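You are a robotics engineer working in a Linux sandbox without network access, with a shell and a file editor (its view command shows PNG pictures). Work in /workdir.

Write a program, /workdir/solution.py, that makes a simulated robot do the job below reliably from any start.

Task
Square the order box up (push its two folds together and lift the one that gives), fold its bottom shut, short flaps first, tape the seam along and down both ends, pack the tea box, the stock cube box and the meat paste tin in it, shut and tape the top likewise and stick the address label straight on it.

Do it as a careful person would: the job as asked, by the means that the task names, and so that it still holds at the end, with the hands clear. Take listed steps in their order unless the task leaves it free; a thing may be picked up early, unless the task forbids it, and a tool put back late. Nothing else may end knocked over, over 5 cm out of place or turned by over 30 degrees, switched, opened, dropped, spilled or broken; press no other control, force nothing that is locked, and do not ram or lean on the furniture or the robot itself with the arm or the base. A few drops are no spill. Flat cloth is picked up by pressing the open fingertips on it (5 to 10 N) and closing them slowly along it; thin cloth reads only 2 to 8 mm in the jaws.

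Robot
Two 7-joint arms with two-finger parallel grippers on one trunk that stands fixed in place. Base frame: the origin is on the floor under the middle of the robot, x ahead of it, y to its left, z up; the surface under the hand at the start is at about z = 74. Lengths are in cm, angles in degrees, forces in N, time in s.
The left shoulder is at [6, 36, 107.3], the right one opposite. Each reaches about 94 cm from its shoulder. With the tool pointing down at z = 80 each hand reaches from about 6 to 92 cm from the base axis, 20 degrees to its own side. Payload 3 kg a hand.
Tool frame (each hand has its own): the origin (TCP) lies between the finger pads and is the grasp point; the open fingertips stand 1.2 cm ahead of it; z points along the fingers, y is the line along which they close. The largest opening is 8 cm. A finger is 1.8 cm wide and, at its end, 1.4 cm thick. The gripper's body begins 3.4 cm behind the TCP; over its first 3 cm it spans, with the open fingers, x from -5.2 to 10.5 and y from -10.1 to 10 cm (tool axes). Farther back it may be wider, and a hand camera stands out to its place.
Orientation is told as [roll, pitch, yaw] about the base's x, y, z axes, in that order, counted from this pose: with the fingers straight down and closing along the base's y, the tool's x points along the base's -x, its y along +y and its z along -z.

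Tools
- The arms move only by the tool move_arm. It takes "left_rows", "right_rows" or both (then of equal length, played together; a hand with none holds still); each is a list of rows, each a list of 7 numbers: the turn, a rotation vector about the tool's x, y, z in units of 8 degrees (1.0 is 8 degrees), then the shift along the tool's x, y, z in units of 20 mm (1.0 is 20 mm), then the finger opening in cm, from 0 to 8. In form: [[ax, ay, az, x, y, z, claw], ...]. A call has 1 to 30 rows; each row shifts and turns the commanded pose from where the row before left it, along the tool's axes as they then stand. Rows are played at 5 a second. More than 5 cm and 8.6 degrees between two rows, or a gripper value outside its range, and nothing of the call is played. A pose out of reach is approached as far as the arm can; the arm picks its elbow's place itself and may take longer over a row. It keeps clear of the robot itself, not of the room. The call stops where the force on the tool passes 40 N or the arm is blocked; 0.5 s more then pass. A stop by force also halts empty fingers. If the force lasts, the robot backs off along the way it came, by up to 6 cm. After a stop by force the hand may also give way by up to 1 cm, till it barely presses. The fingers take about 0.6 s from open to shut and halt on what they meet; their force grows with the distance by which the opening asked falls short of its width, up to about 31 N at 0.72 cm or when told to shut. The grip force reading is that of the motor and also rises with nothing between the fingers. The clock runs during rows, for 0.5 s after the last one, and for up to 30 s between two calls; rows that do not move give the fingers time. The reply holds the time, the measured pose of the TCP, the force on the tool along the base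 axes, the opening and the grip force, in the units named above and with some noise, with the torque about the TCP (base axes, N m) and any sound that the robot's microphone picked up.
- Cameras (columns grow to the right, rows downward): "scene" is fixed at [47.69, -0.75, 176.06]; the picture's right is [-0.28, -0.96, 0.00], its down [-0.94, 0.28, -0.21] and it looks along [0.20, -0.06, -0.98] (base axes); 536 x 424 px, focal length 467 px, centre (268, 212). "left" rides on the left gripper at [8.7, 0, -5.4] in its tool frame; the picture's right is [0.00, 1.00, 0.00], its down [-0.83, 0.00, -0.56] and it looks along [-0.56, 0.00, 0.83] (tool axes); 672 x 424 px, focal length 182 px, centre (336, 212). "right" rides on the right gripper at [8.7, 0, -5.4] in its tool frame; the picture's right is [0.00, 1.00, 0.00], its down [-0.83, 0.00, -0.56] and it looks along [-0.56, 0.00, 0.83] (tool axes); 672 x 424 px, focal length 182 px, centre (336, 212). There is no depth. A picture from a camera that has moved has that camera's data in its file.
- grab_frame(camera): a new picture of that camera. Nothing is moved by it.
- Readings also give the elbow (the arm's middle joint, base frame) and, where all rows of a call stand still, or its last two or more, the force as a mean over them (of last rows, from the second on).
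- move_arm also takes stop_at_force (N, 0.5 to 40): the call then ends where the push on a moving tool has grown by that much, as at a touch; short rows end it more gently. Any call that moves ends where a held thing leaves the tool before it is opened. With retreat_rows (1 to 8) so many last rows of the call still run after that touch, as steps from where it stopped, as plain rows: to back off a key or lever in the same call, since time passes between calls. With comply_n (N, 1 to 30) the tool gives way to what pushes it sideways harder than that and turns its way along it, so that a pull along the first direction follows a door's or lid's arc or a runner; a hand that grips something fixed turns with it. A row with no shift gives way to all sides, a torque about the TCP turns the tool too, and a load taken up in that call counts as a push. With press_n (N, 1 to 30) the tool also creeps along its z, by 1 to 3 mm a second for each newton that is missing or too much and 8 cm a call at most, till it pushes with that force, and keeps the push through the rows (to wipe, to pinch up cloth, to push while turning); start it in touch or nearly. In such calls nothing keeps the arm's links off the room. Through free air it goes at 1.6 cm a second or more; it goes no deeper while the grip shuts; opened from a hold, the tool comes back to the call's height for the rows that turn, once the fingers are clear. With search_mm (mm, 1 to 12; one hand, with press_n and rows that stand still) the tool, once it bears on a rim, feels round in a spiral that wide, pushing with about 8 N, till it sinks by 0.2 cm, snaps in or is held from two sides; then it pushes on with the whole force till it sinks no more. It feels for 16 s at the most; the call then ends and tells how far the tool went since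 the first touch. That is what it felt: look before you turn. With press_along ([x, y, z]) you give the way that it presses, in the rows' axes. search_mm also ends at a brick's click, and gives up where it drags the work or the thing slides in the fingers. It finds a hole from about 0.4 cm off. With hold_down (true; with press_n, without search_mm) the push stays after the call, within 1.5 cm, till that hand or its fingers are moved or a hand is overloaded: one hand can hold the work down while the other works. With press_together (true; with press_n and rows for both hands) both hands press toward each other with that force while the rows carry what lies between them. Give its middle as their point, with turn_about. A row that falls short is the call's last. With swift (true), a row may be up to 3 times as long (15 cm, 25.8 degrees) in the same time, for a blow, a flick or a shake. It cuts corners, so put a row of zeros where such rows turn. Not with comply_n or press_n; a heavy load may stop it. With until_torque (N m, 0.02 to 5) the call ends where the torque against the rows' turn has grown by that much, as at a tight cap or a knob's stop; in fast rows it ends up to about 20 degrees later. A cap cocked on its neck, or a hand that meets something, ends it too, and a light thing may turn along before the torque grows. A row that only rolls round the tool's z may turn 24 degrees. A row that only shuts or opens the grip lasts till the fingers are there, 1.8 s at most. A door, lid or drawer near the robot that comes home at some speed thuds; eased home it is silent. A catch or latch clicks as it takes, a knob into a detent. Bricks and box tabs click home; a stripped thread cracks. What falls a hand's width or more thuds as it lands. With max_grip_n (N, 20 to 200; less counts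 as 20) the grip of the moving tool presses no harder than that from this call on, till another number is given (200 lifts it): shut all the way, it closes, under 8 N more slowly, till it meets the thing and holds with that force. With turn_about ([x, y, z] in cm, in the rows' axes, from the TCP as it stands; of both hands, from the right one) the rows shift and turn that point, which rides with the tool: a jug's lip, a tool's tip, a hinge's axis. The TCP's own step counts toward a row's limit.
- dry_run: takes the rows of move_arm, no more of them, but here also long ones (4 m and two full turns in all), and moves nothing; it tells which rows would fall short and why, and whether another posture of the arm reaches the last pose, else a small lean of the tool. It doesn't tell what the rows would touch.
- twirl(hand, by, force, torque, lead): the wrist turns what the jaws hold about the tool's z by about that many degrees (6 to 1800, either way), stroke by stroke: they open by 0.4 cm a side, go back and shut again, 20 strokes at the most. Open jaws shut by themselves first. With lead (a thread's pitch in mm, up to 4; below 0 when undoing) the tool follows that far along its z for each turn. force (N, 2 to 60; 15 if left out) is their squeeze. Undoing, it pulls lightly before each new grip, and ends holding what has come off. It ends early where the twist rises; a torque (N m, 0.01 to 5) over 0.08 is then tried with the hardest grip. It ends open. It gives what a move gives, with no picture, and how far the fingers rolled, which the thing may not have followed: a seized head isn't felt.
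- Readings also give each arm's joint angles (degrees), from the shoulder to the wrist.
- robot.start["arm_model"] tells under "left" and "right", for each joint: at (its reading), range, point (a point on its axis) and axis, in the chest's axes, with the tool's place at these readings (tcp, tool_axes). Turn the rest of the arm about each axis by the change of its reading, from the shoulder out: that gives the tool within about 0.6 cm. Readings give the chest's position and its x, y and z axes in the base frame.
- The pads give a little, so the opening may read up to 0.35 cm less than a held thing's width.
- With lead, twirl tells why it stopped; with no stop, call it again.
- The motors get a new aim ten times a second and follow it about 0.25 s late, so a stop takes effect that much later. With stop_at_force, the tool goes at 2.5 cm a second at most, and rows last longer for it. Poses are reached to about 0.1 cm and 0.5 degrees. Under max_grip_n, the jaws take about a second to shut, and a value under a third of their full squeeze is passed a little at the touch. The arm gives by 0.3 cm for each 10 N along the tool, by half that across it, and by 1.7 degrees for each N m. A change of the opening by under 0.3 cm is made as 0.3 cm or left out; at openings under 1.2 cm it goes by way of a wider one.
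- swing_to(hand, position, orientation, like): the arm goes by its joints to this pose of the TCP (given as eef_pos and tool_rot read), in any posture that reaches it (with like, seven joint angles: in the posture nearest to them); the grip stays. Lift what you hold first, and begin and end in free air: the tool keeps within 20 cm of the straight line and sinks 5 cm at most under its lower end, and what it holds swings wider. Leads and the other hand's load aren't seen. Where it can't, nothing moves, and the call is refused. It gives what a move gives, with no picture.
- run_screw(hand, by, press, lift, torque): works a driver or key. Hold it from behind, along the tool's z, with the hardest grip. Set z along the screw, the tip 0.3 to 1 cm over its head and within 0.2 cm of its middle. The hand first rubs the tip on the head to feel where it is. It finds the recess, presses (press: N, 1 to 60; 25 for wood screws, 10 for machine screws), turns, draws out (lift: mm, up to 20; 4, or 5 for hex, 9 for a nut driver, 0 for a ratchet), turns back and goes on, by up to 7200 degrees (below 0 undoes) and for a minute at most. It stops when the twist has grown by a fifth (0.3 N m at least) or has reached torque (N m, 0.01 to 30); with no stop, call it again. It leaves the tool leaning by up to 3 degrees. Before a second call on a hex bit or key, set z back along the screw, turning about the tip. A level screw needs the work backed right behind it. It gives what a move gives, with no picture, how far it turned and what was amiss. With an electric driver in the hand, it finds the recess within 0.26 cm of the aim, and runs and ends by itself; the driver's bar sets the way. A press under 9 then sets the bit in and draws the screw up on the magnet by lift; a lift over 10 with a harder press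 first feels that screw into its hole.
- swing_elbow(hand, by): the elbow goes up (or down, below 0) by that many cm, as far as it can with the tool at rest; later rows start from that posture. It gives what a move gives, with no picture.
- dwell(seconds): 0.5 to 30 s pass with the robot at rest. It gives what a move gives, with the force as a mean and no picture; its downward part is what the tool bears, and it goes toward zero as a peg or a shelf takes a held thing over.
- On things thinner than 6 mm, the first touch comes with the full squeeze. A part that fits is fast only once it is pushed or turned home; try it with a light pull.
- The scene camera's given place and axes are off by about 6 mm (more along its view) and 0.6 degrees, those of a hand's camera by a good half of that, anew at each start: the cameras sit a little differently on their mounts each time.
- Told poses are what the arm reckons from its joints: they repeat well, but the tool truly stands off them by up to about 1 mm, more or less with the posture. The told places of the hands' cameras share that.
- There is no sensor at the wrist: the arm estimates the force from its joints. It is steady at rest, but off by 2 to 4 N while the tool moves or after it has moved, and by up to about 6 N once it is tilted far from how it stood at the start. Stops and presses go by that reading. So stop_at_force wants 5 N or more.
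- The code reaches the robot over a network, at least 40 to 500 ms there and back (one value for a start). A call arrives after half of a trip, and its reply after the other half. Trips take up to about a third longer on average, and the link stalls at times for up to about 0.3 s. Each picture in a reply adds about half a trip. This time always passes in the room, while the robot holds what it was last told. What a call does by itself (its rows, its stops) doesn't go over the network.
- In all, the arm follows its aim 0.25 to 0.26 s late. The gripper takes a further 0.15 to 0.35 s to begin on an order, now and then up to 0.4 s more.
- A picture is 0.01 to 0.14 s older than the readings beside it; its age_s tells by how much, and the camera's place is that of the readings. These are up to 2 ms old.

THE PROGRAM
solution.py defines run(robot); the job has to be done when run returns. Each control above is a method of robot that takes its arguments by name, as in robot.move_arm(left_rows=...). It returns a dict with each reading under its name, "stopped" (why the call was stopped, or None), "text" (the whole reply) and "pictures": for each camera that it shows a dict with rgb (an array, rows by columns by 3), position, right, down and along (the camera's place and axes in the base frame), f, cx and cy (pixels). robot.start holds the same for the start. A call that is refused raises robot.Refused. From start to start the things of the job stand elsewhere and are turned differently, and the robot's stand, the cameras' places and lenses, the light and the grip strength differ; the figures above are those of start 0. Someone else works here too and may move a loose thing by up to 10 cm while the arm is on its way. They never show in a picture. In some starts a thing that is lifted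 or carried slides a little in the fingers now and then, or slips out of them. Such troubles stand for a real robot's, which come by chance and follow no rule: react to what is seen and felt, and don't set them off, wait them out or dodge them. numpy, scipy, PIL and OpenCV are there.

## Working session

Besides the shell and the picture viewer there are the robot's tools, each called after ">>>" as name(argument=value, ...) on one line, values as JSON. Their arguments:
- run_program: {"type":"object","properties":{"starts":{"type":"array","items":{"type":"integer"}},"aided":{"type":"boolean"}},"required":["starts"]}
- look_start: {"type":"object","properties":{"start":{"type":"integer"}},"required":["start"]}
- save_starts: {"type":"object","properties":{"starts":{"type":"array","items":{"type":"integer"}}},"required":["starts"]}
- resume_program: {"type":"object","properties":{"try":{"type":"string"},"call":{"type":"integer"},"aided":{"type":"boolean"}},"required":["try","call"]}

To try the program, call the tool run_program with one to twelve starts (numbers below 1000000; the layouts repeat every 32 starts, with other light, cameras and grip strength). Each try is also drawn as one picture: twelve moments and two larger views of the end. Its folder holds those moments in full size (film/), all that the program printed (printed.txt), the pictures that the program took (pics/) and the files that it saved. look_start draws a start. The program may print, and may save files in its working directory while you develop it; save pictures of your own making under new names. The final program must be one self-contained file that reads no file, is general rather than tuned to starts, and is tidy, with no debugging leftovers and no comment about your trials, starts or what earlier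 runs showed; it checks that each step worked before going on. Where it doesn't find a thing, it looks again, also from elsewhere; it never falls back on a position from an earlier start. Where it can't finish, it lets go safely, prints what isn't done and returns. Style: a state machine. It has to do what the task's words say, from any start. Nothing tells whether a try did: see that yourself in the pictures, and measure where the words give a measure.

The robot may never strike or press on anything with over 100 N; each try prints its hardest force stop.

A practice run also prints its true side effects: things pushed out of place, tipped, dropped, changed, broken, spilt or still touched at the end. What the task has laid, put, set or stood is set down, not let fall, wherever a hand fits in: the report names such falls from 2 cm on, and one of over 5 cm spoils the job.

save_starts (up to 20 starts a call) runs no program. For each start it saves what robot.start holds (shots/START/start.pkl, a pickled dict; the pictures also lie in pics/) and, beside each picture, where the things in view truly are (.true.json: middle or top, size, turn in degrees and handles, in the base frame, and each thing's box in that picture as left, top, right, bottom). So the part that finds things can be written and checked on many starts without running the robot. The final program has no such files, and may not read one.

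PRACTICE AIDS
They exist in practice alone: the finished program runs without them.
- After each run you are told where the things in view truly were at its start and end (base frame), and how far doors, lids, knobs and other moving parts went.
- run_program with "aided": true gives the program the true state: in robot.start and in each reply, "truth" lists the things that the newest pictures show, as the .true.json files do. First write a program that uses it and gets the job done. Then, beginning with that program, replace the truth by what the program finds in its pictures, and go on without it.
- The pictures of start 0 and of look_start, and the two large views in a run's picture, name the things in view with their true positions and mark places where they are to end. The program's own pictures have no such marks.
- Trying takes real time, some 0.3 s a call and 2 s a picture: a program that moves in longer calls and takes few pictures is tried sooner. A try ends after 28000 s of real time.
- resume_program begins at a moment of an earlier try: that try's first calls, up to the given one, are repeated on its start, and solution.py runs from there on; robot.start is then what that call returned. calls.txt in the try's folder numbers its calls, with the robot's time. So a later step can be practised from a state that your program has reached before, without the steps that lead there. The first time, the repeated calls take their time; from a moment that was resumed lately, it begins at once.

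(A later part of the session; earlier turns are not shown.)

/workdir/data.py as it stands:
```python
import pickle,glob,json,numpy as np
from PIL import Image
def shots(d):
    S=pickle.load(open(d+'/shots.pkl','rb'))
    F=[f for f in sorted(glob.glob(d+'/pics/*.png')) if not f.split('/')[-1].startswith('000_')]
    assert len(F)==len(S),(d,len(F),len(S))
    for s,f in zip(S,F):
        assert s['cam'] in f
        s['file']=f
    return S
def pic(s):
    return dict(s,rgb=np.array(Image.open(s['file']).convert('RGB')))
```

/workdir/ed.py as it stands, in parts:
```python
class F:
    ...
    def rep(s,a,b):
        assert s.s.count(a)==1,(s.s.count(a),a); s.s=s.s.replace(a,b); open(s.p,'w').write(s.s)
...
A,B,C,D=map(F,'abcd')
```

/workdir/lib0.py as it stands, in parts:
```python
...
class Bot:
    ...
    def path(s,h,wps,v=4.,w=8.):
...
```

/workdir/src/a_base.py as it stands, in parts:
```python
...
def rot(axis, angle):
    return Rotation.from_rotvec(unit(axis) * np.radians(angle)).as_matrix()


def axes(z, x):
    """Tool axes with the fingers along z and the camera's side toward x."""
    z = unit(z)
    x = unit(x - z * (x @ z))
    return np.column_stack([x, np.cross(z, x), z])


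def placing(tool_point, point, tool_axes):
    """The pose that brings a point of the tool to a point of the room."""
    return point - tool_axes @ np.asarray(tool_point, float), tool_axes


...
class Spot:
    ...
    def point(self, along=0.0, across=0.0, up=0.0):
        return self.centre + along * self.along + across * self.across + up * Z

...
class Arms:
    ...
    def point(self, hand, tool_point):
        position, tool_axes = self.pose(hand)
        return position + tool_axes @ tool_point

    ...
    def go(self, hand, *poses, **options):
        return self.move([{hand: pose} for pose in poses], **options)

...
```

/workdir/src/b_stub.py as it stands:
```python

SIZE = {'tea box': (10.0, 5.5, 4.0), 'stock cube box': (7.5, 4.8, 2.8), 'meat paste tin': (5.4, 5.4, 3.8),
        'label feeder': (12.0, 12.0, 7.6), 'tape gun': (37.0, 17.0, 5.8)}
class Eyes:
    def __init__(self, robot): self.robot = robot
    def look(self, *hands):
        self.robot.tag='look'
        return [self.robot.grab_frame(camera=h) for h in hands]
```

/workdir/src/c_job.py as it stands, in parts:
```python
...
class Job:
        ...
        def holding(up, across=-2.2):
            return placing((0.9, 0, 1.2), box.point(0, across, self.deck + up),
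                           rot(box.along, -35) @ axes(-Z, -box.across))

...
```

```bash
cd /workdir; sed -n 440,880p src/c_job.py
```

```text
        if not arms.move([hands(angle) for angle in range(0, 61, 10)], step=1, stop_at_force=15):
            arms.move([hands(0, 1.5), hands(0, 3, 10)], step=2)
            self.fold_over_short_flaps()
        arms.move([hands(angle) for angle in (70, 80, 90, 98)], step=1)
        arms.move([hands(angle) for angle in range(80, 19, -10)], step=1)
        arms.move([hands(20, 3, 10)])
        return 'tape'

    def fold_over_short_flaps(self):
        """A short flap that stands proud blocks the long ones. One hand holds both down while the other starts a long one."""
        arms, box = self.arms, self.box

        def holding(up, across=-2.2):
            return placing((0.9, 0, 1.2), box.point(0, across, self.deck + up),
                           rot(box.along, -35) @ axes(-Z, -box.across))

        def right(*angles, gap=0.0, up=0.0):
            return [self.on_long_flap('right', angle, gap, up, np.interp(angle, (45, 80), (62, 25)),
                                      np.interp(angle, (45, 80), (-4, 0))) for angle in angles]

        def left(*angles, gap=0.0, up=0.0):
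            return [self.on_long_flap('left', angle, gap, up) for angle in angles]

        arms.travel([{'right': pose} for pose in right(0, gap=4, up=8) + right(0, gap=2)])
        arms.travel([{'left': (holding(16)[0], axes(-Z, -box.along))}, {'left': holding(12)}], claw=8)
        check(arms.go('left', holding(-0.3), step=0.5, stop_at_force=12), 'the short flaps would not go down')
        check(arms.go('right', *right(0, 10, 20, 30, 40), step=0.5, stop_at_force=15), 'the right long flap jammed')
        arms.go('left', holding(4, -1.2), holding(12, -1.2), step=2)
        arms.travel([{'left': pose} for pose in [(holding(16, 8)[0], axes(-Z, -box.along)), *left(0, gap=3, up=10)]], claw=5)
        check(arms.go('right', *right(50, 60, 70, 80, 88), step=0.5, stop_at_force=20), 'the right long flap jammed')
        arms.go('left', *left(0, gap=1.5), step=2)
        check(arms.go('left', *left(*range(0, 71, 10)), step=1, stop_at_force=15), 'the left long flap jammed')

    # ---- taping

    def tape(self):
        self.find_thing('tape gun')
        self.find_box('long flaps ajar', 'short flaps shut', 'shut')
        self.done.add(f'fold the {self.end} shut')
        self.lay_strip()
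        return 'inspect_tape'

    def inspect_tape(self):
        box = self.find_box('shut', 'long flaps ajar')
        if not see_tape(self.cameras.look(*SIDE), box, self.deck):
            self.lay_strip()
            raise Setback('the seam needed another strip of tape')
        self.done.add(f'tape the {self.end}')
        return 'label' if self.upright else 'turn_upright'

    def lay_strip(self):
        self.take_gun()
        try:
            self.present_gun()
            self.hold_flaps()
            self.run_tape()
        finally:
            self.return_gun()
        self.rise(self.deck + 12, 'left')

    def hold_flaps(self):
        """The left hand holds both long flaps down near the robot's end."""
        def pose(up):
            return placing((0.9, 0, 1.2), self.box.point(-8, 0, self.deck + up),
                           rot(self.box.across, -25) @ axes(-Z, -self.box.along))

        self.arms.travel([{'left': pose(10)}], claw=8)
        unloaded = self.arms.force('left')
        check(self.arms.go('left', pose(-0.2), step=1), 'the long flaps would not go down')
        self.arms.bear_down('left', 22, unloaded)

    def hold_edge(self):
        """The left hand moves out of the gun's way and holds the box by its left edge."""
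        arms, box = self.arms, self.box

        def pose(across, up):
            return placing((-0.9, 0, 1.2), box.point(2, across, self.deck + up),
                           axes(-box.across * sind(55) - Z * cosd(55), Z))

        position, tool_axes = arms.aim['left']
        aside = position + 8 * Z + 24 * box.across
        arms.go('left', (position + 5 * Z, tool_axes), (aside, axes(-Z, -box.along)), step=3)
        arms.travel([{'left': p} for p in ((aside, axes(-Z, -box.across)), pose(15, 4), pose(7.6, 1.2))], claw=6)
        unloaded = arms.force('left')
        arms.go('left', pose(7.6, -0.2), step=0.4)
        arms.bear_down('left', 20, unloaded)

    def gun_grip(self, gun, up=0.0):
        shift, turn = self.gun_slip
        return placing(shift, gun.point(up=HANDLE_HEIGHT + up), axes(-Z, -gun.along) @ turn.T)

    def gun_waiting(self):
        return self.box.point(4, -28, 29), axes(self.box.across, Z)

    @property
    def roller(self):
        shift, turn = self.gun_slip
        return shift + turn @ ROLLER

    def gun_pose(self, along, up, tilt=0.0, across=0.0):
        """The roller at that place from the middle of the box's upper end, the gun tilted toward the robot."""
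        box = self.box
        return placing(self.roller, box.point(along, across, self.deck + up),
                       rot(box.across, -tilt) @ axes(box.across, Z) @ self.gun_slip[1].T)

    def holds_gun(self):
        return abs(self.arms.width('right') - HANDLE_WIDTH) < 0.4

    def take_gun(self):
        arms, self.gun_slip = self.arms, NO_SLIP
        for up, back in ((22, 6), (12, 2)):
            arms.travel([{'right': shifted(self.gun_grip(self.things['tape gun'], up), -back * X)}], claw=8)
            self.look_closely('right', 'tape gun')
        gun = self.things['tape gun']
        arms.travel([{'right': self.gun_grip(gun, 6)}], claw=5)
        check(arms.go('right', self.gun_grip(gun), step=0.5, stop_at_force=10), 'the hand came down on the tape gun')
        arms.grip('right', 0, max_grip_n=200)
        check(self.holds_gun(), 'the jaws missed the tape gun')
        self.gun_home = self.gun_home or gun
        arms.go('right', self.gun_grip(gun, 18), step=2.5)

    def present_gun(self):
        """Hang the gun beyond the far end. Its weight can turn it in the jaws, so the left hand looks how it sits."""
        arms = self.arms
        check(self.holds_gun(), 'the tape gun slipped from the jaws')
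        arms.travel([{'right': self.gun_waiting()}, {'right': self.gun_pose(16.5, -2, 0, -15)}], step=2.5, turn=6)
        for last in (False, True):
            arms.travel([{'right': self.gun_pose(16.5, -2)}], step=2.5, turn=6)
            arms.travel([{'left': (self.box.point(-6, 4, self.deck + 29), pointing_down(self.box.yaw, 45))}])
            self.gun_slip = see_gun_slip(self.cameras.look('left'), arms.pose('right')) or NO_SLIP
            if last or self.gun_slip[1][0, 2] < sind(6):
                return
            self.straighten_gun()

    def straighten_gun(self):
        """Hang the gun over the box, where the left fingertips push its roll back into line with the jaws."""
        arms, box, shift = self.arms, self.box, self.gun_slip[0]
        hanging = box.point(8, 0, self.deck + 27), axes(box.across, Z)

        def pushing(gap):
            return placing((0, 0, 1.2), hanging[0] + hanging[1] @ (shift + (-9, 1, 2.5 + gap)), axes(-box.across, Z))

        arms.travel([{'left': (pushing(22)[0] + 6 * Z, axes(-Z, -box.along))}, {'left': pushing(16)}], claw=1)
        arms.travel([{'right': shifted(hanging, 11 * box.along)}, {'right': hanging}], step=2.5)
        arms.go('left', pushing(5), step=2.5)
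        arms.go('left', pushing(0), step=0.5, stop_at_force=10)
        arms.travel([{'left': pushing(16)}, {'left': (pushing(22)[0] + 6 * Z, axes(-Z, -box.along))}])
        arms.travel([{'right': shifted(hanging, 11 * box.along)}], step=2.5)
        self.gun_slip = shift, np.eye(3)

    def run_tape(self):
        """Roll the tape up the far end, along the seam and down the near end, and cut it."""
        arms, box, tail = self.arms, self.box, -6.1

        def roll(*points, **options):
            """Whether tape was heard coming off the roll."""
            arms.go('right', *[self.gun_pose(*point) for point in points], pivot=self.roller, **options)
            check(arms.width('right') > 1, 'the tape gun slipped from the jaws')
            return 'rip' in arms.heard

        def roller_at():
            offset = arms.point('right', self.roller) - box.point(up=self.deck)
            return offset @ box.along, offset[2]

        # A weak grip lets the gun give way, so the roller is pressed on until the tape is heard to take.
        for wall in HALF_LENGTH + ROLLER_RADIUS - np.array([1.1, 1.7, 2.3]):
            roll((15, -1), (15, tail), step=1.5, turn=4)
            if roll((wall, tail), (wall, -0.6), step=0.4):
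                break
        else:
            roll((15.5, 0), (15.5, 0, 0, -15), step=2)
            raise Setback('the tape did not take on the far end')
        roll((wall, 0.85), (wall - 0.15, 1.35), (12, 1.6, 10), step=0.4, turn=4)
        roll((12, 0.3, 10), step=0.1, stop_at_force=6)
        shift, turn = self.gun_slip
        self.gun_slip = shift - turn @ X * (roller_at()[1] - ROLLER_RADIUS), turn
        level = ROLLER_RADIUS - 0.22
        roll((12, level + 0.05, 10), (10, level, 18), (6, level, 20), step=0.5)
        self.hold_edge()
        roll((-10, level, 20), step=0.7)
        roll((-11, level, 40), (-11.5, level - 0.25, 60), (-12.2, level - 0.35, 78), step=0.4, turn=5)
        roll((-13.5, 0.5, 78), (-14, -0.3, 78), (-14, -0.9, 78), step=0.3)
        roll(*[(-14, -0.9, 78)] * 5, press_n=6, press_along=(self.gun_pose(0, 0, 78)[1].T @ box.along).tolist())
        arms.sync('right')
        wall = min(roller_at()[0] + 0.45, -11)
        roll((wall, tail, 78), step=0.5)
        for tilt in (46, 41, 37, 33):
            roll((wall, tail, tilt), step=0.5, turn=3)
            if 'snap' in arms.heard:
                break
        roll((wall - 5, tail, tilt), step=1)
        roll((wall - 5, 0, tilt), (wall - 5, 0, 10, -24), step=2.5, turn=6)

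    def return_gun(self):
        arms = self.arms
        if arms.width('right') > 1:
            arms.go('right', self.gun_waiting(), self.gun_grip(self.gun_home, 18), step=2.5, turn=6)
            arms.sync('right')
            arms.go('right', self.gun_grip(self.gun_home, 1.5), step=1.5)
            arms.go('right', self.gun_grip(self.gun_home, -0.2), step=0.3, stop_at_force=7)
            self.things['tape gun'] = self.gun_home
        arms.grip('right', 5)
        self.rise(24, 'right')

    # ---- packing

    def packing_spot(self, bench=None):
        """In line with the right arm, the open box leaves room for its wrist between the flaps."""
        bench = bench or self.bench
        return replace(bench, yaw=bearing(bench.centre - SHOULDER['right']) - 10)

    def turn_upright(self):
        """Clamp the box by its long walls and turn it over, resting it on its end half way."""
        arms, box = self.arms, self.find_box('shut')
        first_hold, last_hold, off_centre = 13.2, 9.0, 3.0
        clamp = Clamp(box.moved(-off_centre), HALF_WIDTH, first_hold, rolls=(-35, -35), gap=2)
        arms.travel([clamp.but(height=28, gap=5).poses()], claw=4.5)
        check(arms.move([clamp.poses()], step=2), 'a hand met something beside the box')
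        unloaded = arms.squeeze(box.across)
        clamp = self.tighten(clamp.but(gap=-0.4), unloaded)
        clamp = self.quarter_turn(clamp, unloaded, self.bench, HALF_LENGTH + off_centre)

        clamp = clamp.but(spot=self.bench.moved(self.deck - first_hold - last_hold), height=HALF_LENGTH + off_centre,
                          rolls=(-90, -90))
        arms.travel([clamp.but(turn=turn).poses() for turn in (75, 0)])
        unloaded = arms.squeeze(box.across)
        clamp = self.tighten(clamp.but(turn=0, gap=-0.4), unloaded)
        self.leave(self.quarter_turn(clamp, unloaded, self.packing_spot().moved(off_centre), last_hold))
        self.box, self.upright = self.packing_spot(), True
        return 'pack'

    def pack(self):
        name = next(name for name in STOWAGE if name not in self.packed)
        self.slide_box(self.packing_spot(), 'open')
        if not self.grips(name, self.find_thing(name)):
            self.make_room(name)
            return 'pack'
        self.carry(name, *self.pick(name))
        self.packed.add(name)
        del self.things[name]
        if len(self.packed) < len(STOWAGE):
            return 'pack'
        self.done.add('pack the goods')
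        self.bench = self.choose_bench()
        return 'fold_short_flaps'

    def grips(self, name, spot, margin=0.4, ignored=()):
        """The ways to take one of the goods from that spot, the best first, as (swing, pose)."""
        stowage = STOWAGE[name]
        easy = bearing(spot.centre - SHOULDER[stowage.hand]) - 30 * SIDE[stowage.hand]
        ways = []
        for turn in range(0, 360, 20 if stowage.tilt else 180):
            swing = easy + wrap(spot.yaw + turn - easy)
            pose = (spot.point(up=stowage.grip_height) + stowage.overhang * heading(swing),
                    pointing_down(swing, stowage.tilt))
            if abs(swing - easy) < 125 and spare_reach(stowage.hand, pose) > margin + 0.5:
                room = self.room_by_box(hand_outline(stowage.hand, pose, min(8, GOODS[name][1] + 2.4)), name, *ignored)
                if room > margin:
                    ways.append((abs(swing - easy) / 100 - min(room, 2), swing, pose))
        return [way[1:] for way in sorted(ways, key=lambda way: way[0])]

    def make_room(self, name):
        """The hand cannot take the thing where it is. Move the box if that is too near, else the thing."""
        def gap(bench):
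            return min(clearance(self.things[name].centre, self.packing_spot(bench), [OPEN_BOX]), 15)

        def is_free(bench):
            return self.room(footprint(self.packing_spot(bench), *OPEN_BOX[:2])) > 1

        best = max(filter(is_free, self.benches()), key=lambda bench: gap(bench) - 0.1 * bench.distance(self.bench),
                   default=self.bench)
        if gap(self.bench) < 12 and gap(best) > gap(self.bench) + 2.5:
            self.bench = best
        else:
            self.drag(name)

    def choose_drag(self, name):
        """The shortest slide that lets the hand take the thing; if need be one that shoves other goods."""
        spot = self.things[name]
        corners = footprint(spot, *GOODS[name][:2])
        shifts = sorted((np.array([dx, dy, 0.0]) for dx, dy in product(range(-16, 17, 2), repeat=2)), key=np.linalg.norm)
        for (shoved, margin), shift in product(product(((), GOODS), (1.5, 0.7)), shifts[1:]):
            goal = Spot(spot.x + shift[0], spot.y + shift[1], spot.yaw)
            if goal.x >= min(spot.x, self.blank.x - 8, 56) and self.grips(name, goal, margin, shoved):
                rooms = [self.room_by_box(corners + share * shift, name, *shoved) for share in np.linspace(0, 1, 6)]
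                if min(rooms) > min(rooms[0], 1) - 0.1:
                    return shift
        raise Setback(f'there is no room to take the {name}')

    def drag(self, name):
        """Slide one of the goods, with the fingertips on its top, to where the hand can take it."""
        arms, hand, spot, size = self.arms, STOWAGE[name].hand, self.things[name], GOODS[name]
        shift = self.choose_drag(name)
        ahead = bearing(spot.centre - SHOULDER[hand])
        top = spot.point(up=size[2]) + unit(shift) * 1.2 + spot.along * (unit(shift) @ spot.along) * (size[0] - size[1]) / 2

        def room(pose):
            return min(3, spare_reach(hand, pose), *(self.room_by_box(hand_outline(hand, shifted(pose, share * shift), 1), name)
                                                     for share in (0, 0.5, 1)))

        pose = max((placing((0.9, 0, 1.2), top, rot(heading(ahead + 90), -10) @ pointing_down(ahead - SIDE[hand] * turn))
                    for turn in range(-90, 91, 15)), key=room)
        check(room(pose) > -0.5, f'there is no room to slide the {name}')
        arms.travel([{hand: shifted(pose, 22 * Z - 8 * heading(ahead))}, {hand: shifted(pose, 22 * Z)},
                     {hand: shifted(pose, 2 * Z)}], claw=1)
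        arms.go(hand, shifted(pose, -0.4 * Z), step=0.3, stop_at_force=6)
        arms.sync(hand)
        arms.shift({hand: shift}, step=0.6, press_n=7, press_along=(pose[1].T @ -Z).tolist())
        self.rise(24, hand)

    def holds(self, name):
        return abs(self.arms.width(STOWAGE[name].hand) - GOODS[name][1] + 0.1) < 0.4

    def pick(self, name):
        """Take hold of one of the goods. Returns how, as grips does."""
        arms, hand = self.arms, STOWAGE[name].hand
        ways = self.grips(name, self.things[name])
        check(ways, f'there is no room to take the {name}')
        swing, pose = ways[0]
        arms.travel([{hand: (pose[0] + 26 * Z - 6 * X, pointing_down(swing / 2))}, {hand: shifted(pose, 11 * Z)}])
        check(self.look_closely(hand, name), f'the {name} has been moved')
        ways = self.grips(name, self.things[name], margin=-0.3)
        check(ways, f'there is no room to take the {name}')
        swing, pose = min(ways, key=lambda way: np.linalg.norm(turn_between(pose[1], way[1][1])))
        arms.travel([{hand: shifted(pose, 4 * Z)}], claw=min(8, GOODS[name][1] + 2.4))
        check(arms.go(hand, pose, step=0.5, stop_at_force=8), f'the hand came down on the {name}')
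        arms.grip(hand, 0, max_grip_n=20)
        check(self.holds(name), f'the jaws missed the {name}')
        return swing, pose

    def carry(self, name, swing, start):
        """Take the thing over the box and stow it; failing that, put it back."""
        arms, box, stowage = self.arms, self.box, STOWAGE[name]
        hand, width = stowage.hand, GOODS[name][1]
        final_swing = box.yaw - 90 * SIDE[hand]
        lean = rot(box.across, stowage.lean)
        # It comes down on the lower edge of the side that it leans to.
        edge = np.sign(stowage.lean) * width / 2 * box.along
        goal = (box.point(*stowage.place, 2 * BOARD + stowage.spare) + edge
                - lean @ (edge + stowage.overhang * SIDE[hand] * box.across - stowage.grip_height * Z),
                lean @ pointing_down(final_swing, stowage.tilt))
        entry = box.point(0.65 * (goal[0] - box.centre) @ box.along, (goal[0] - box.centre) @ box.across, 25), goal[1]
        way = [shifted(start, 8 * Z), shifted(start, (TABLE + 25 - start[0][2]) * Z - 3 * X),
               (sheet([(start[0] + entry[0])[:2] / 2], TABLE + 26)[0], pointing_down((swing + final_swing) / 2, stowage.tilt)),
               entry]
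        arms.go(hand, way[0], step=2)
        check(self.holds(name), f'the {name} slipped from the jaws')
        try:
            arms.travel([{hand: pose} for pose in way[1:]], step=3)
            self.stow(name, entry, goal)
        except Setback:
            self.rise(25, hand)
            if self.holds(name):
                arms.go(hand, *way[-2::-1], step=3)
                arms.go(hand, start, step=0.5, stop_at_force=8)
            raise

    def stow(self, name, entry, goal):
        arms, box, stowage = self.arms, self.box, STOWAGE[name]
        hand = stowage.hand
        check(self.holds(name), f'the {name} slipped from the jaws')
        outward = -np.sign(stowage.lean) * box.along if stowage.lean else box.across
        check(arms.go(hand, shifted(entry, -14 * Z), shifted(goal, 4 * Z), step=0.5, stop_at_force=8),
              f'the {name} met the box on its way in')
        # If it lands on a neighbour, it is tried a little farther out.
        for out in (0.4, 0.8):
            if arms.go(hand, shifted(goal, out * outward + 3 * Z), shifted(goal, out * outward + 1.2 * Z),
                       step=0.3, stop_at_force=6):
                arms.go(hand, shifted(goal, (out - 0.4) * outward), step=0.3, stop_at_force=6)
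                break
        arms.grip(hand, GOODS[name][1] + 0.9 + max(stowage.lean, 0) / 12)
        arms.go(hand, shifted(goal, 4 * Z), shifted(entry, -14 * Z), entry, step=1.5)
        if not see_thing(self.cameras.look(hand), name, 2 * BOARD, near=box, sure=0.3):
            print(f'the {name} is not seen in the box')

    # ---- labelling

    def label_spot(self):
        return self.box.moved(0, 4.3)

    def label(self):
        """Pinch the end that stands out of the feeder and lay the label down, far end first."""
        arms = self.arms
        self.find_box('shut')

        def pose(spot, along, up, pitch, ahead):
            """The point that far ahead of the TCP goes to the place given."""
            return placing((0, 0, ahead), spot.point(along, 0, up),
                           axes(spot.along * cosd(pitch) - Z * sind(pitch), spot.across))

        label = self.seek('label', lambda views: see_label(views, self.things['label feeder'].moved(-3), FEEDER_HEIGHT))
        arms.travel([{'left': pose(label, -3.8, 13, 50, 9)}], claw=5)
        label = see_label(self.cameras.look('left'), label, FEEDER_HEIGHT)
        check(label, 'the label is not where it was')
        check(arms.go('left', pose(label, -3.8, 7.8, 50, 5), pose(label, -3.8, 7.8, 50, 1.2), step=0.5, stop_at_force=8),
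              'the hand met something at the feeder')
        arms.go('left', pose(label, -3.7, 9.0, 50, 1.2), pose(label, -1.9, 7.65, 50, 3.3), step=0.4, claw=2.5)
        arms.grip('left', 0, max_grip_n=200)
        check(arms.go('left', pose(label, -1.9, 11, 50, 3.3), step=0.4)
              and arms.go('left', pose(label, -6, self.deck + 11, 50, 3.3), step=1), 'the label slipped from the jaws')

        flap = self.label_spot()
        arms.travel([{'left': pose(flap, 6.6, self.deck + 4, 45, 10.9)}], step=3)
        arms.go('left', pose(flap, 6.6, self.deck + 2, 45, 10.9), pose(flap, 6.6, self.deck + 0.8, 45, 10.9),
                pose(flap, 2.2, self.deck + 1.6, 50, 7.1), pose(flap, -1.6, self.deck + 0.15, 60, 3.3), step=0.4)
        arms.grip('left', 2.5)
        arms.go('left', pose(flap, -1.6, self.deck + 0.15, 60, 7.5), step=0.4)
        arms.go('left', pose(flap, -1.6, self.deck + 8, 60, 7.5))
        return 'smooth_label'

    def find_label_on_box(self):
        self.find_box('shut')
        label = see_label(self.cameras.look(*SIDE), self.label_spot(), self.deck)
        check(label, 'the label is not on the box', back_to='label')
        return label

    def smooth_label(self):
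        """Rub the label on from its middle outward, by spreading the fingertips on it."""
        arms, label = self.arms, self.find_label_on_box()
        for across in (0.9, -0.9, 2.7, -2.7):
            touch = placing((0, 0, 1.2), label.point(0, across, self.deck), pointing_down(label.yaw - 90))
            arms.travel([{'left': shifted(touch, 1.5 * Z)}])
            arms.grip('left', 0.3)
            unloaded = arms.force('left')
            arms.go('left', shifted(touch, -0.3 * Z), step=0.4)
            arms.bear_down('left', 12, unloaded)
            arms.grip('left', 8)
            arms.go('left', shifted(touch, 1.5 * Z))
        if abs(self.find_label_on_box().yaw - self.box.yaw) < 10:
            self.done.add('stick the label on')
        return None


def run(robot):
    Job(robot).run()
```

```bash
cd /workdir; cat src/d_dev.py; cat mk.py; cat ed.py; ls runs | tail -30
```

```text
# ================= development harness =================
import pickle, json, base64, traceback
LOG=open('log.txt','w')
def log(*a): print(*a,file=LOG,flush=True)
def r1(v,n=1): return str(np.round(np.asarray(v,float),n).tolist()).replace(', ',',')
class Spy:
    def __init__(s,r,n=0):
        s.r=r; s.start=r.start; s.Refused=r.Refused; s.n=n; s.truth={}; s.npic=0; s.last=None; s.shots=[]; s.note(r.start); s.clock=r.start.get('clock',0); s.tag=''
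    def note(s,o):
        for x in o.get('truth') or []: s.truth[x['name']]=x
    def __getattr__(s,k):
        f=getattr(s.r,k)
        def g(**kw):
            s.n+=1; o=f(**kw); s.note(o)
            if 'left_eef_pos' in o: s.last={a:b for a,b in o.items() if a.endswith(('eef_pos','tool_rot','width'))}
            s.clock=o.get('clock',s.clock)
            if k=='move_arm':
                t=f"{s.n} t{s.clock:.0f}"
                for h in SIDE:
                    if h+'_rows' in kw: t+=f" {h[0]}{r1(np.array(o[h+'_eef_pos'])-[0,0,74])} F{np.round(o[h+'_wrist_force']).astype(int).tolist()} w{o[h+'_width']:.2f}{' g%.0f'%o[h+'_grasp_force'] if o[h+'_grasp_force']>8 else ''}{r1(o[h+'_tool_rot']) if JOINTS else ''}".replace(', ',',')+(f" q{np.round(o[h+'_joint angles']).astype(int).tolist()}".replace(', ',',') if JOINTS or o['stopped'] and 'changed by' not in o['stopped'] else '')
                ex=[l for l in o['text'].split('\n') if not l.startswith(('left','right','chest','clock','stop'))]
                st=o['stopped'] or ''
                log(t,'TOUCH' if 'changed by as much' in st else st[:200],' | '.join(ex)[:200])
            elif k=='grab_frame':
                p=o['pictures'][kw['camera']]; s.npic+=1
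                s.shots.append(dict(n=s.n,cam=kw['camera'],tag=s.tag,truth=o.get('truth'),known=dict(s.truth),last=s.last,**{a:np.array(p[a]) for a in ('position','right','down','along','f','cx','cy')}))
                pickle.dump(s.shots,open('shots.pkl','wb'))
            elif k=='swing_to': log(s.n,'swing',kw['hand'],np.round(o[kw['hand']+'_joint angles']).astype(int).tolist())
            elif k=='dry_run': log(s.n,'dry',o['text'][:150])
            return o
        return g
    def state(s):
        o=''
        for n,t in sorted(s.truth.items()):
            if 'now' in t and abs(t['now'])>1.5 and n not in('order box back wall','order box right wall'): o+=''.join(w[0] for w in n.split()[2:])+f"{t['now']:.0f} "
        t=s.truth.get('order box')
        return o+str(t and (t['centre'],t['yaw'],t['tilt']))
def true_box(T,shape,near):
    t=T['order box']; c=np.array(t['centre'])
    if shape=='flat':
        a=t['yaw']+90; return Spot(*(c-8.5*heading(a+90))[:2],a)
    if shape=='lying':
        a=t['yaw']+90; return Spot(*(c-8.85*cosd(T['order box left wall']['now'])*heading(a+90))[:2],a)
    l,r,k=[np.array(T[f'order box {n} wall']['centre']) for n in ('left','right','back')]
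    a=near.yaw+wrap(bearing(l-r)-near.yaw,180)
    return Spot(*((l+r)/2)[:2],a)
def true_thing(T,name):
    if name=='tape gun':
        t=T['red tape gun']; return Spot(*(np.array(t['handles'][0])+6.1*heading(t['yaw']))[:2],t['yaw'])
    if name=='label':
        t=T['address label']; return Spot(*t['centre'][:2],t['yaw']+90)
    t=T[name]; return Spot(*t['centre'][:2],t['yaw'])
# truth checks
SPY=None; SUP=[]
def _err(v,t,per=360):
    d=v.centre-t.centre; return r1([d@t.along,d@t.across,wrap(v.yaw-t.yaw,per)])
_locate=locate
def locate(*a,**k):
    o=_locate(*a,**k); SUP.append(r1(o[1],2)); return o
def _sup():
    o=''.join(SUP); SUP.clear(); return o
def _tag(views,t):
    for s in SPY.shots[-len(views):]: s['tag']=s['tag'] or t
    pickle.dump(SPY.shots,open('shots.pkl','wb'))
_see_box,_see_thing,_see_label,_see_tape=see_box,see_thing,see_label,see_tape
THINGS=[]
def see_box(views,shapes,yaw,deck):
    if THINGS: log('   things',' '.join(THINGS)); THINGS.clear()
    o=_see_box(views,shapes,yaw,deck); _tag(views,f'box:{shapes[0]}:{int(deck<15)}'); e=''
    try: e='err'+_err(o[1],true_box(SPY.truth,o[0],o[1]),180)+' '+SPY.state()
    except Exception: pass
    log(f'   BOX p{SPY.npic-len(views)}',shapes[0],'->',o and (o[0]+r1(astuple(o[1]))),_sup(),e); return o
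def see_thing(views,name,height=0.0,near=None,sure=0.68):
    o=_see_thing(views,name,height,near,sure); e=''
    try: e='err'+_err(o,true_thing(SPY.truth,name),1 if 'tin' in name else 180)
    except Exception: pass
    if near and sure==0.68: THINGS.append(f"{name.split()[0]}{_sup()}{e if o else '-'}"+(f' MOVED {o.distance(near):.1f}' if o and o.distance(near)>1.5 else '')); return o
    _tag(views,'thing:'+name)
    t=SPY.truth.get({'tape gun':'red tape gun'}.get(name,name))
    log(f'   THING p{SPY.npic-len(views)}',name,o and r1(astuple(o)),_sup(),e,t and (t['centre'],t['yaw'],t['tilt'])); return o
def see_label(views,near,height):
    o=_see_label(views,near,height); e=''; _tag(views,'label')
    try: e='err'+_err(o,true_thing(SPY.truth,'label'),180)
    except Exception: pass
    t=SPY.truth.get('address label')
    log(f'   LABEL p{SPY.npic-len(views)}',o and r1(astuple(o)),_sup(),e,t and (t['centre'],t['yaw'],t['tilt'])); return o
def see_tape(views,box,deck):
    o=_see_tape(views,box,deck); _tag(views,'tape'); log(f'   TAPE p{SPY.npic-len(views)}',o); return o or TRUE
_see_gun_slip=see_gun_slip
def see_gun_slip(views,pose):
    o=_see_gun_slip(views,pose); _tag(views,'slip'); t=SPY.truth.get('red tape gun'); e=''
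    if t:
        c,h=[(np.array(q)-pose[0])@pose[1] for q in (t['centre'],t['handles'][0])]; d=unit((h-c)*(1,0,1)); e=f"true {r1(h*(1,0,1)-6.1*d)} {np.degrees(np.arctan2(-d[2],d[0])):.1f}"
    log(f'   SLIP p{SPY.npic-1}',o and (r1(o[0]),round(np.degrees(np.arctan2(o[1][0,2],o[1][0,0])),1)),_sup(),e); return o
def in_hand(job,hand,name,tag):
    spy=job.arms.robot
    if not spy.truth or not TRUE: return
    job.cameras.look(hand); _tag([0],'held:'+tag); t=spy.truth.get(name); p,R=job.arms.pose(hand)
    if t: log(f'   HELD p{spy.npic-1}',tag,r1((np.array(t['centre'])-p)@R),[r1((np.array(h)-p)@R) for h in t.get('handles',[])],t['yaw'],t['tilt'])
_move=Arms.move
def move(s,path,*a,**k):
    ok=_move(s,path,*a,**k)
    if not ok and not s.reading['stopped']:
        for h in path[-1]:
            miss=np.linalg.norm(s.pose(h)[0]-path[-1][h][0])
            if miss>1:
                t=s.robot.r.dry_run(**{h+'_rows':s.rows(h,[path[-1][h]])})['text']; s.robot.n+=1
                log(f'   SHORT {h} by {miss:.1f} q',np.round(s.reading[h+'_joint angles']).astype(int).tolist(),'elbow',r1(s.reading[h+'_elbow'],0),t[:300].replace('\n',' | '))
    return ok
Arms.move=move
class DevJob(Job):
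    def step(s,state):
        spy=s.arms.robot
        d={k:v for k,v in s.__dict__.items() if k not in('arms','cameras')}
        e=dict(errors=s.cameras.errors)
        blob=plain(dict(state=state,job=d,eyes=e,claw=s.arms.claw,aim=s.arms.aim,reading={k:v for k,v in s.arms.reading.items() if k not in('pictures','truth','arm_model')},truth=spy.truth,n=spy.n))
        pickle.dump(blob,open(f'state_{spy.n}.pkl','wb'))
        log(f'== {state} call {spy.n} t{spy.clock:.0f}')
        if state in STOP and s.started: raise SystemExit
        s.started=True
        try: return super().step(state)
        except Setback as e:
            log('SETBACK',e)
            if HALT: print('SETBACK',state,e); raise SystemExit
            raise
    def hold_edge(s):
        in_hand(s,'right','red tape gun','gun mid'); super().hold_edge()
    def run_tape(s):
        super().run_tape(); in_hand(s,'right','red tape gun','gun done')
    def stow(s,name,entry,goal):
        in_hand(s,STOWAGE[name].hand,name,name); super().stow(name,entry,goal)
    def calibrate(s):
        o=super().calibrate(); pickle.dump(s.cameras.errors,open('errors.pkl','wb')); log('   CAL',[r1(e,2) for e in s.cameras.errors.values()]); return o
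def plain(x):
    if isinstance(x,Spot): return ('Spot',x.x,x.y,x.yaw)
    if isinstance(x,dict): return {k:plain(v) for k,v in x.items()}
    return x
def unplain(x):
    if isinstance(x,tuple) and len(x)==4 and isinstance(x[0],str) and x[0]=='Spot': return Spot(*x[1:])
    if isinstance(x,dict): return {k:unplain(v) for k,v in x.items()}
    return x
def run(robot):
    B=unplain(pickle.loads(base64.b64decode(RESUME))) if RESUME else None
    if B: B["job"].setdefault("blank",Spot(B["job"]["front"]+8,B["job"]["bench"].y,0) if "front" in B["job"] else None)
    spy=Spy(robot,B['n'] if B else 0)
    if B: spy.start=B['reading']; spy.truth={**B['truth'],**spy.truth}
    job=DevJob(spy)
    globals()['SPY']=spy
    if B:
        job.__dict__.update(B['job']); job.cameras.__dict__.update(B['eyes']); job.arms.claw=B['claw']; job.arms.aim=B['aim']
    job.started=False
    try:
        if 'experiment' in globals(): experiment(job,spy)
        else: job.run(*([B['state']] if B else []))
    except SystemExit: pass
    except Exception: print(traceback.format_exc()[-900:])
    log('END',spy.state())
import sys,argparse,base64,glob,os
p=argparse.ArgumentParser(); p.add_argument('-r',nargs=2); p.add_argument('--stop',default=''); p.add_argument('--final',action='store_true'); p.add_argument('--see',action='store_true'); p.add_argument('--go',action='store_true'); p.add_argument('-j',action='store_true'); p.add_argument('-e')
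a=p.parse_args(); S='/workdir/src/'
vis='b_vision.py' if os.path.exists(S+'b_vision.py') else 'b_stub.py'
s=''.join(open(S+f).read() for f in ('a_base.py',vis,'c_job.py'))
if not a.final:
    R=''
    if a.r:
        d="/workdir/runs/"+a.r[0]; R=base64.b64encode(open(f'{d}/state_{a.r[1]}.pkl','rb').read()).decode(); print(d,a.r[1])
    s+=f"\nRESUME={R!r}; STOP={a.stop.split(',')!r}; TRUE={not a.see}; HALT={not a.go}; JOINTS={a.j}\n"+open(S+'d_dev.py').read()
    if a.e: s+=open(a.e).read()
open('/workdir/solution.py','w').write(s); compile(s,'solution.py','exec')
class F:
    def __init__(s,n): s.p='/workdir/src/'+{'a':'a_base','b':'b_vision','c':'c_job','d':'d_dev'}[n]+'.py'; s.s=open(s.p).read()
    def rep(s,a,b):
        assert s.s.count(a)==1,(s.s.count(a),a); s.s=s.s.replace(a,b); open(s.p,'w').write(s.s)
    def span(s,a,b,new):
        assert s.s.count(a)==1,(s.s.count(a),a); i=s.s.index(a); j=s.s.index(b,i); s.s=s.s[:i]+new+s.s[j:]; open(s.p,'w').write(s.s)
A,B,C,D=map(F,'abcd')
059_start2
060_start0
060_start15
060_start29
061_start2
062_start0
062_start15
062_start16
062_start29
062_start3
062_start5
063_start0
064_start16
064_start29
064_start3
064_start5
065_start16
066_start16
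067_start0
067_start1
067_start16
067_start3
067_start4
067_start6
067_start7
067_start8
068_start6
069_start6
070_start6
071_start6
```

```bash
cd /workdir; cat runs/071_start6/log.txt | cut -c1-260; ls runs/071_start6 runs/071_start6/film; cat crop.py mont.py | head -50
```

```text
== fold_long_flaps call 310 t546
311 t549 l[49.0,14.2,38.9] F[1,0,-4] w7.97[-0.1,-20.1,0.2] q[-9,-28,35,139,10,46,20] r[49.1,-29.7,39.0] F[0,0,2] w7.99[0.2,-20.1,-0.1] q[3,-33,6,148,1,45,8]  
   things tape[0.88,0.98]err[-0.0,0.2,0.3] label[0.79,0.71]err[-0.3,0.4,89.4]
   BOX p0 short flaps shut -> short flaps shut[61.6,-7.2,-35.6] [0.73,0.92][0.76,0.8][0.5,0.46] err[0.1,0.5,1.6] bbf90 fbf90 lbf90 ltf99 lw88 rbf90 rtf81 ([56.2, -14.7, 79.2], 143.0, 90)
314 t553 r[56.5,-14.3,24.9] F[0,3,1] w5.00[-0.2,0.1,-35.7] q[1,6,23,124,-3,50,61]  
315 t554 r[56.4,-14.3,16.8] F[-2,2,2] w5.00[-0.2,0.2,-35.7] q[2,14,21,127,-8,40,65]  
316 t556 r[56.5,-14.3,16.8] F[-3,1,2] w0.34 g22[-0.3,0.1,-35.7] q[2,15,21,127,-8,40,65]  
317 t559 r[60.1,-16.6,16.8] F[-1,1,0] w0.34 g22[-0.3,0.3,-12.3] q[-2,19,22,121,-11,42,39]  
318 t561 r[60.1,-16.6,16.8] F[-1,1,0] w4.05[-0.3,0.3,-12.3] q[-2,19,22,121,-11,42,39]  
319 t562 r[60.1,-16.5,24.8] F[0,2,1] w4.05[-0.2,0.0,-12.2] q[-3,11,24,118,-6,52,36]  
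320 t563 r[57.6,-15.2,28.8] F[1,2,0] w4.05[-0.1,0.3,-28.3] q[-1,4,24,120,-2,56,52]  
321 t565 l[49.0,14.0,39.0] F[1,0,-3] w7.97[0.0,-20.0,0.2] q[-9,-28,35,139,10,46,21] r[48.9,-30.0,39.0] F[-1,3,0] w7.99[0.0,-20.2,0.2] q[0,-34,8,148,3,45,6]  
   things tape[0.98,1.0]err[0.0,0.1,0.1] label[0.79,0.74]err[-0.3,0.5,89.5]
   BOX p2 short flaps shut -> short flaps shut[61.9,-8.2,-13.1] [0.92,0.72][0.84,0.71][0.6,0.49] err[0.2,-0.0,-0.7] bbf90 fbf90 lbf90 ltf99 lw88 rbf90 rtf81 ([60.2, -16.7, 79.2], 168.0, 90)
324 t569 l[64.9,4.7,25.2] F[2,-1,1] w4.96[0.1,-24.8,-103.1] q[0,25,25,102,18,52,-90] r[59.0,-21.0,25.1] F[-2,1,3] w5.00[-0.1,-25.3,76.8] q[25,3,-13,130,37,42,-92]  
325 t571 l[64.5,3.2,17.1] F[0,-2,-1] w4.96[0.1,-24.8,-102.8] q[3,33,25,104,17,43,-91] r[59.4,-19.6,17.1] F[-2,1,2] w5.00[-0.1,-25.3,76.6] q[24,13,-10,130,48,34,-101]  
326 t573 l[64.0,0.5,16.4] F[3,4,0] w4.96[-0.1,-24.9,-103.1] q[5,35,25,102,16,42,-89] r[60.2,-16.7,16.5] F[-2,-3,3] w5.00[0.1,-25.1,76.6] q[25,16,-8,127,48,33,-99] TOUCH 
327 t576 l[64.8,4.5,27.1] F[2,-2,-1] w4.96[0.0,-24.9,-103.0] q[0,24,27,101,17,54,-89] r[58.9,-20.8,27.0] F[-2,2,1] w5.00[-0.1,-24.9,77.1] q[23,1,-12,130,34,43,-90]  
328 t577 r[55.3,-19.2,16.2] F[-1,0,3] w5.00[-0.4,-62.2,77.0] q[18,14,-13,137,93,60,-147]  
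329 t583 l[61.8,-8.9,23.2] F[2,-1,0] w7.97[-0.2,34.9,76.8] q[27,31,7,95,40,49,84]  
330 t588 l[61.9,-9.0,12.2] F[0,1,0] w7.95[-0.6,34.1,76.8] q[27,41,8,95,43,40,77] TOUCH 
SETBACK the short flaps would not go down
END bbf90 fbf90 ftf8 lbf90 ltf98 lw89 rbf90 rtf87 ([60.0, -17.1, 79.2], 167.0, 90)
runs/071_start6:
calls.txt
film
film.png
log.txt
pics
printed.txt
shots.pkl
solution.py
state_310.pkl

runs/071_start6/film:
00_239s.png
01_268s.png
02_284s.png
03_317s.png
04_335s.png
05_375s.png
06_395s.png
07_443s.png
08_469s.png
09_526s.png
10_554s.png
11_588s.png
import sys,cv2,numpy as np
from data import *
from mont import mont
# crop.py dir:idx:x0,y0,x1,y1 ... scale ncols
ims=[]
for a in sys.argv[1:-2]:
    d,i,*b=a.split(':'); S=shots('runs/'+d); im=pic(S[int(i)])['rgb']
    if b: x0,y0,x1,y1=map(int,b[0].split(',')); im=im[y0:y1,x0:x1]
    ims.append(im[::-1,::-1].copy())
mont(ims,nc=int(sys.argv[-1]),sc=float(sys.argv[-2]))
import sys,cv2,numpy as np
from data import *
def mont(ims,out='v/a.png',nc=4,sc=1.0):
    ims=[cv2.resize(i,None,fx=sc,fy=sc,interpolation=cv2.INTER_AREA if sc<1 else cv2.INTER_CUBIC) for i in ims]
    h=max(i.shape[0] for i in ims); w=max(i.shape[1] for i in ims); nr=-(-len(ims)//nc)
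    W=np.zeros((h*nr,w*nc,3),np.uint8)
    for k,i in enumerate(ims): W[k//nc*h:k//nc*h+i.shape[0],k%nc*w:k%nc*w+i.shape[1]]=i
    cv2.imwrite(out,W[...,::-1])
if __name__=='__main__':
    S=shots(sys.argv[1]); ims=[]
    for i in map(int,sys.argv[2].split(',')):
        im=pic(S[i])['rgb'][:380].copy(); cv2.putText(im,f"{i} {S[i]['tag'][-18:]}",(5,370),0,.7,(255,255,0),2); ims.append(im)
    mont(ims,nc=int(sys.argv[3]),sc=float(sys.argv[4]))
```

View /workdir/runs/071_start6/film/11_588s.png

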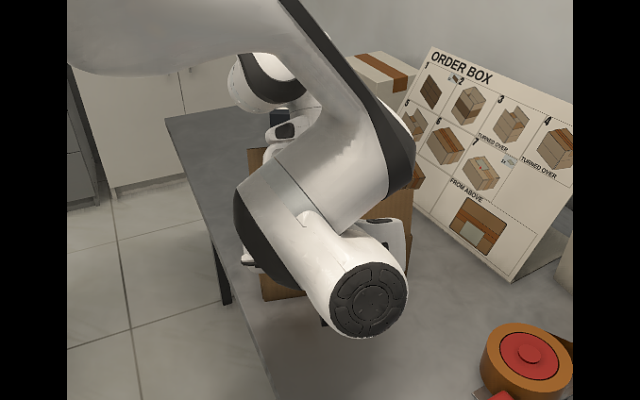

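```bash
cd /workdir; cat > /tmp/e1.py <<'E'
import sys; sys.path.insert(0,'/workdir')
from ed import *
C.rep('''        def holding(up, across=-2.2):
            return placing((0.9, 0, 1.2), box.point(0, across, self.deck + up),
                           rot(box.along, -35) @ axes(-Z, -box.across))
''','''        def holding(up, across=-0.6):
            return placing((-0.9, 0, 1.2), box.point(0, across, self.deck + up),
                           rot(box.along, -25) @ axes(-Z, -box.across))
''')
C.rep("arms.go('left', holding(4, -1.2), holding(12, -1.2), step=2)","arms.go('left', holding(4, 0), holding(12, 0), step=2)")
C.rep("holding(-0.3), step=0.5","holding(-0.6), step=0.5")
E
python /tmp/e1.py; python mk.py -r 067_start6 310 --stop tape -j; cat goods.py
```

```text
/workdir/runs/067_start6 310
import sys,pickle,glob,numpy as np
exec(open('src/a_base.py').read()); _d=open('src/d_dev.py').read(); exec(_d[_d.index('def true_box'):_d.index('# truth checks')])
for d in sys.argv[1:]:
    S=pickle.load(open(d+'/shots.pkl','rb'))
    for i,s in enumerate(S):
        if s['tag']=='box:open:1' and s['cam']=='right':
            T=s['known']; b=true_box(T,'open',Spot(0,0,0)); o=''; seen={t['name'] for t in s['truth']}|{t['name'] for t in S[i-1]['truth']}
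            for n in ('stock cube box','meat paste tin','tea box'):
                c=np.array(T[n]['centre'])-b.centre
                if np.linalg.norm(c)<10: o+=f" {n[:4]}{'' if n in seen else '?'}({c@b.along:.1f},{c@b.across:.1f},{c[2]:.1f} y{wrap(T[n]['yaw']-b.yaw-90,180):.0f} t{T[n]['tilt']})"
            if o: print(d[5:],i,f'{b.yaw:.0f}',o)
```

>>> resume_program(try="067_start6", call=310, aided=true)

```text
start 6: the program ran to its end; ended at 614 s after 29 calls; force stops 0; side effects: none; picture: runs/072_start6/film.png
truly, at the start (base frame, cm): tea box middle [52.8, 44.2, 76.0], turned -25.0 degrees; order box inside top [59.4, 9.5, 82.8], turned -94.0 degrees; stock cube box middle [62.1, -28.2, 75.4], turned 156.0 degrees; meat paste tin middle [53.3, -22.1, 75.9], turned -85.0 degrees; address label middle [72.5, 41.3, 81.5], turned -117.0 degrees; order box back top flap middle [71.9, -8.4, 75.2], turned to 0.0 degrees (shut 90.0, open 0.0); order box back wall middle [62.6, -7.7, 75.2], turned to 178.0 degrees (shut 90.0, open 0.0); order box right top flap middle [71.3, -11.9, 74.5], turned to -0.0 degrees (shut 90.0, open 0.0); order box right wall middle [62.3, -11.3, 74.5], turned to 2.0 degrees (shut 90.0, open 0.0); order box back bottom flap middle [53.2, -7.0, 75.2], turned to 0.0 degrees (shut 90.0, open 0.0); order box right bottom flap middle [53.3, -10.6, 74.5], turned to -0.0 degrees (shut 90.0, open 0.0); order box left bottom flap middle [55.1, 13.4, 74.9], turned to 0.0 degrees (shut 90.0, open 0.0); order box leaflet middle [94.9, -5.9, 87.3], turned -84.0 degrees; order box left wall middle [64.1, 12.7, 74.9], turned to 2.0 degrees (shut 90.0, open 0.0); order box front bottom flap middle [54.5, 9.9,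 74.2], turned to 0.0 degrees (shut 90.0, open 0.0); label feeder middle [74.8, 40.1, 77.7], turned -117.0 degrees
truly, at the end (base frame, cm): order box middle [61.0, -11.9, 79.2], turned 167.0 degrees; tea box middle [64.1, -6.6, 76.6], turned -104.0 degrees; address label middle [72.5, 41.3, 81.5], turned -117.0 degrees; order box back top flap middle [64.8, 4.8, 88.6], turned to 2.6 degrees (shut 90.0, open 0.0); order box front top flap middle [61.1, -11.3, 88.6], turned to 8.1 degrees (shut 90.0, open 0.0); order box right top flap middle [55.2, -1.6, 84.6], turned to 80.7 degrees (shut 90.0, open 0.0); order box left top flap middle [70.6, -5.2, 83.3], turned to 98.3 degrees (shut 90.0, open 0.0); order box back wall middle [64.9, 5.0, 79.2], turned to 90.2 degrees (shut 90.0, open 0.0); order box left wall middle [74.8, -6.2, 79.2], turned to 89.8 degrees (shut 90.0, open 0.0); order box right wall middle [51.1, -0.7, 79.2], turned to 89.8 degrees (shut 90.0, open 0.0); order box left bottom flap middle [70.6, -5.2, 74.5], turned to 89.8 degrees (shut 90.0, open 0.0); order box leaflet middle [94.9, -5.9, 87.3], turned -84.0 degrees; red tape gun middle [72.6, -43.4, 76.9], turned 4.0 degrees
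truly, parts that move: order box back top flap turns from 90 (shut) to 0 (open) degrees: 0 at the start, 0 to 15.2 on the way, 2.6 at the end; order box back wall turns from 90 (shut) to 0 (open) degrees: 178 at the start, 90.2 to 178 on the way, 90.2 at the end; order box right top flap turns from 90 (shut) to 0 (open) degrees: -0 at the start, -0 to 90.5 on the way, 80.7 at the end; order box right wall turns from 90 (shut) to 0 (open) degrees: 2 at the start, 2 to 89.8 on the way, 89.8 at the end; order box back bottom flap turns from 90 (shut) to 0 (open) degrees: 0 at the start, 0 to 0 on the way, 0 at the end; order box right bottom flap turns from 90 (shut) to 0 (open) degrees: -0 at the start, -0 to 89.9 on the way, 89.9 at the end; order box left bottom flap turns from 90 (shut) to 0 (open) degrees: 0 at the start, 0 to 89.9 on the way, 89.8 at the end; order box left wall turns from 90 (shut) to 0 (open) degrees: 2 at the start, 2 to 89.8 on the way, 89.8 at the end
```

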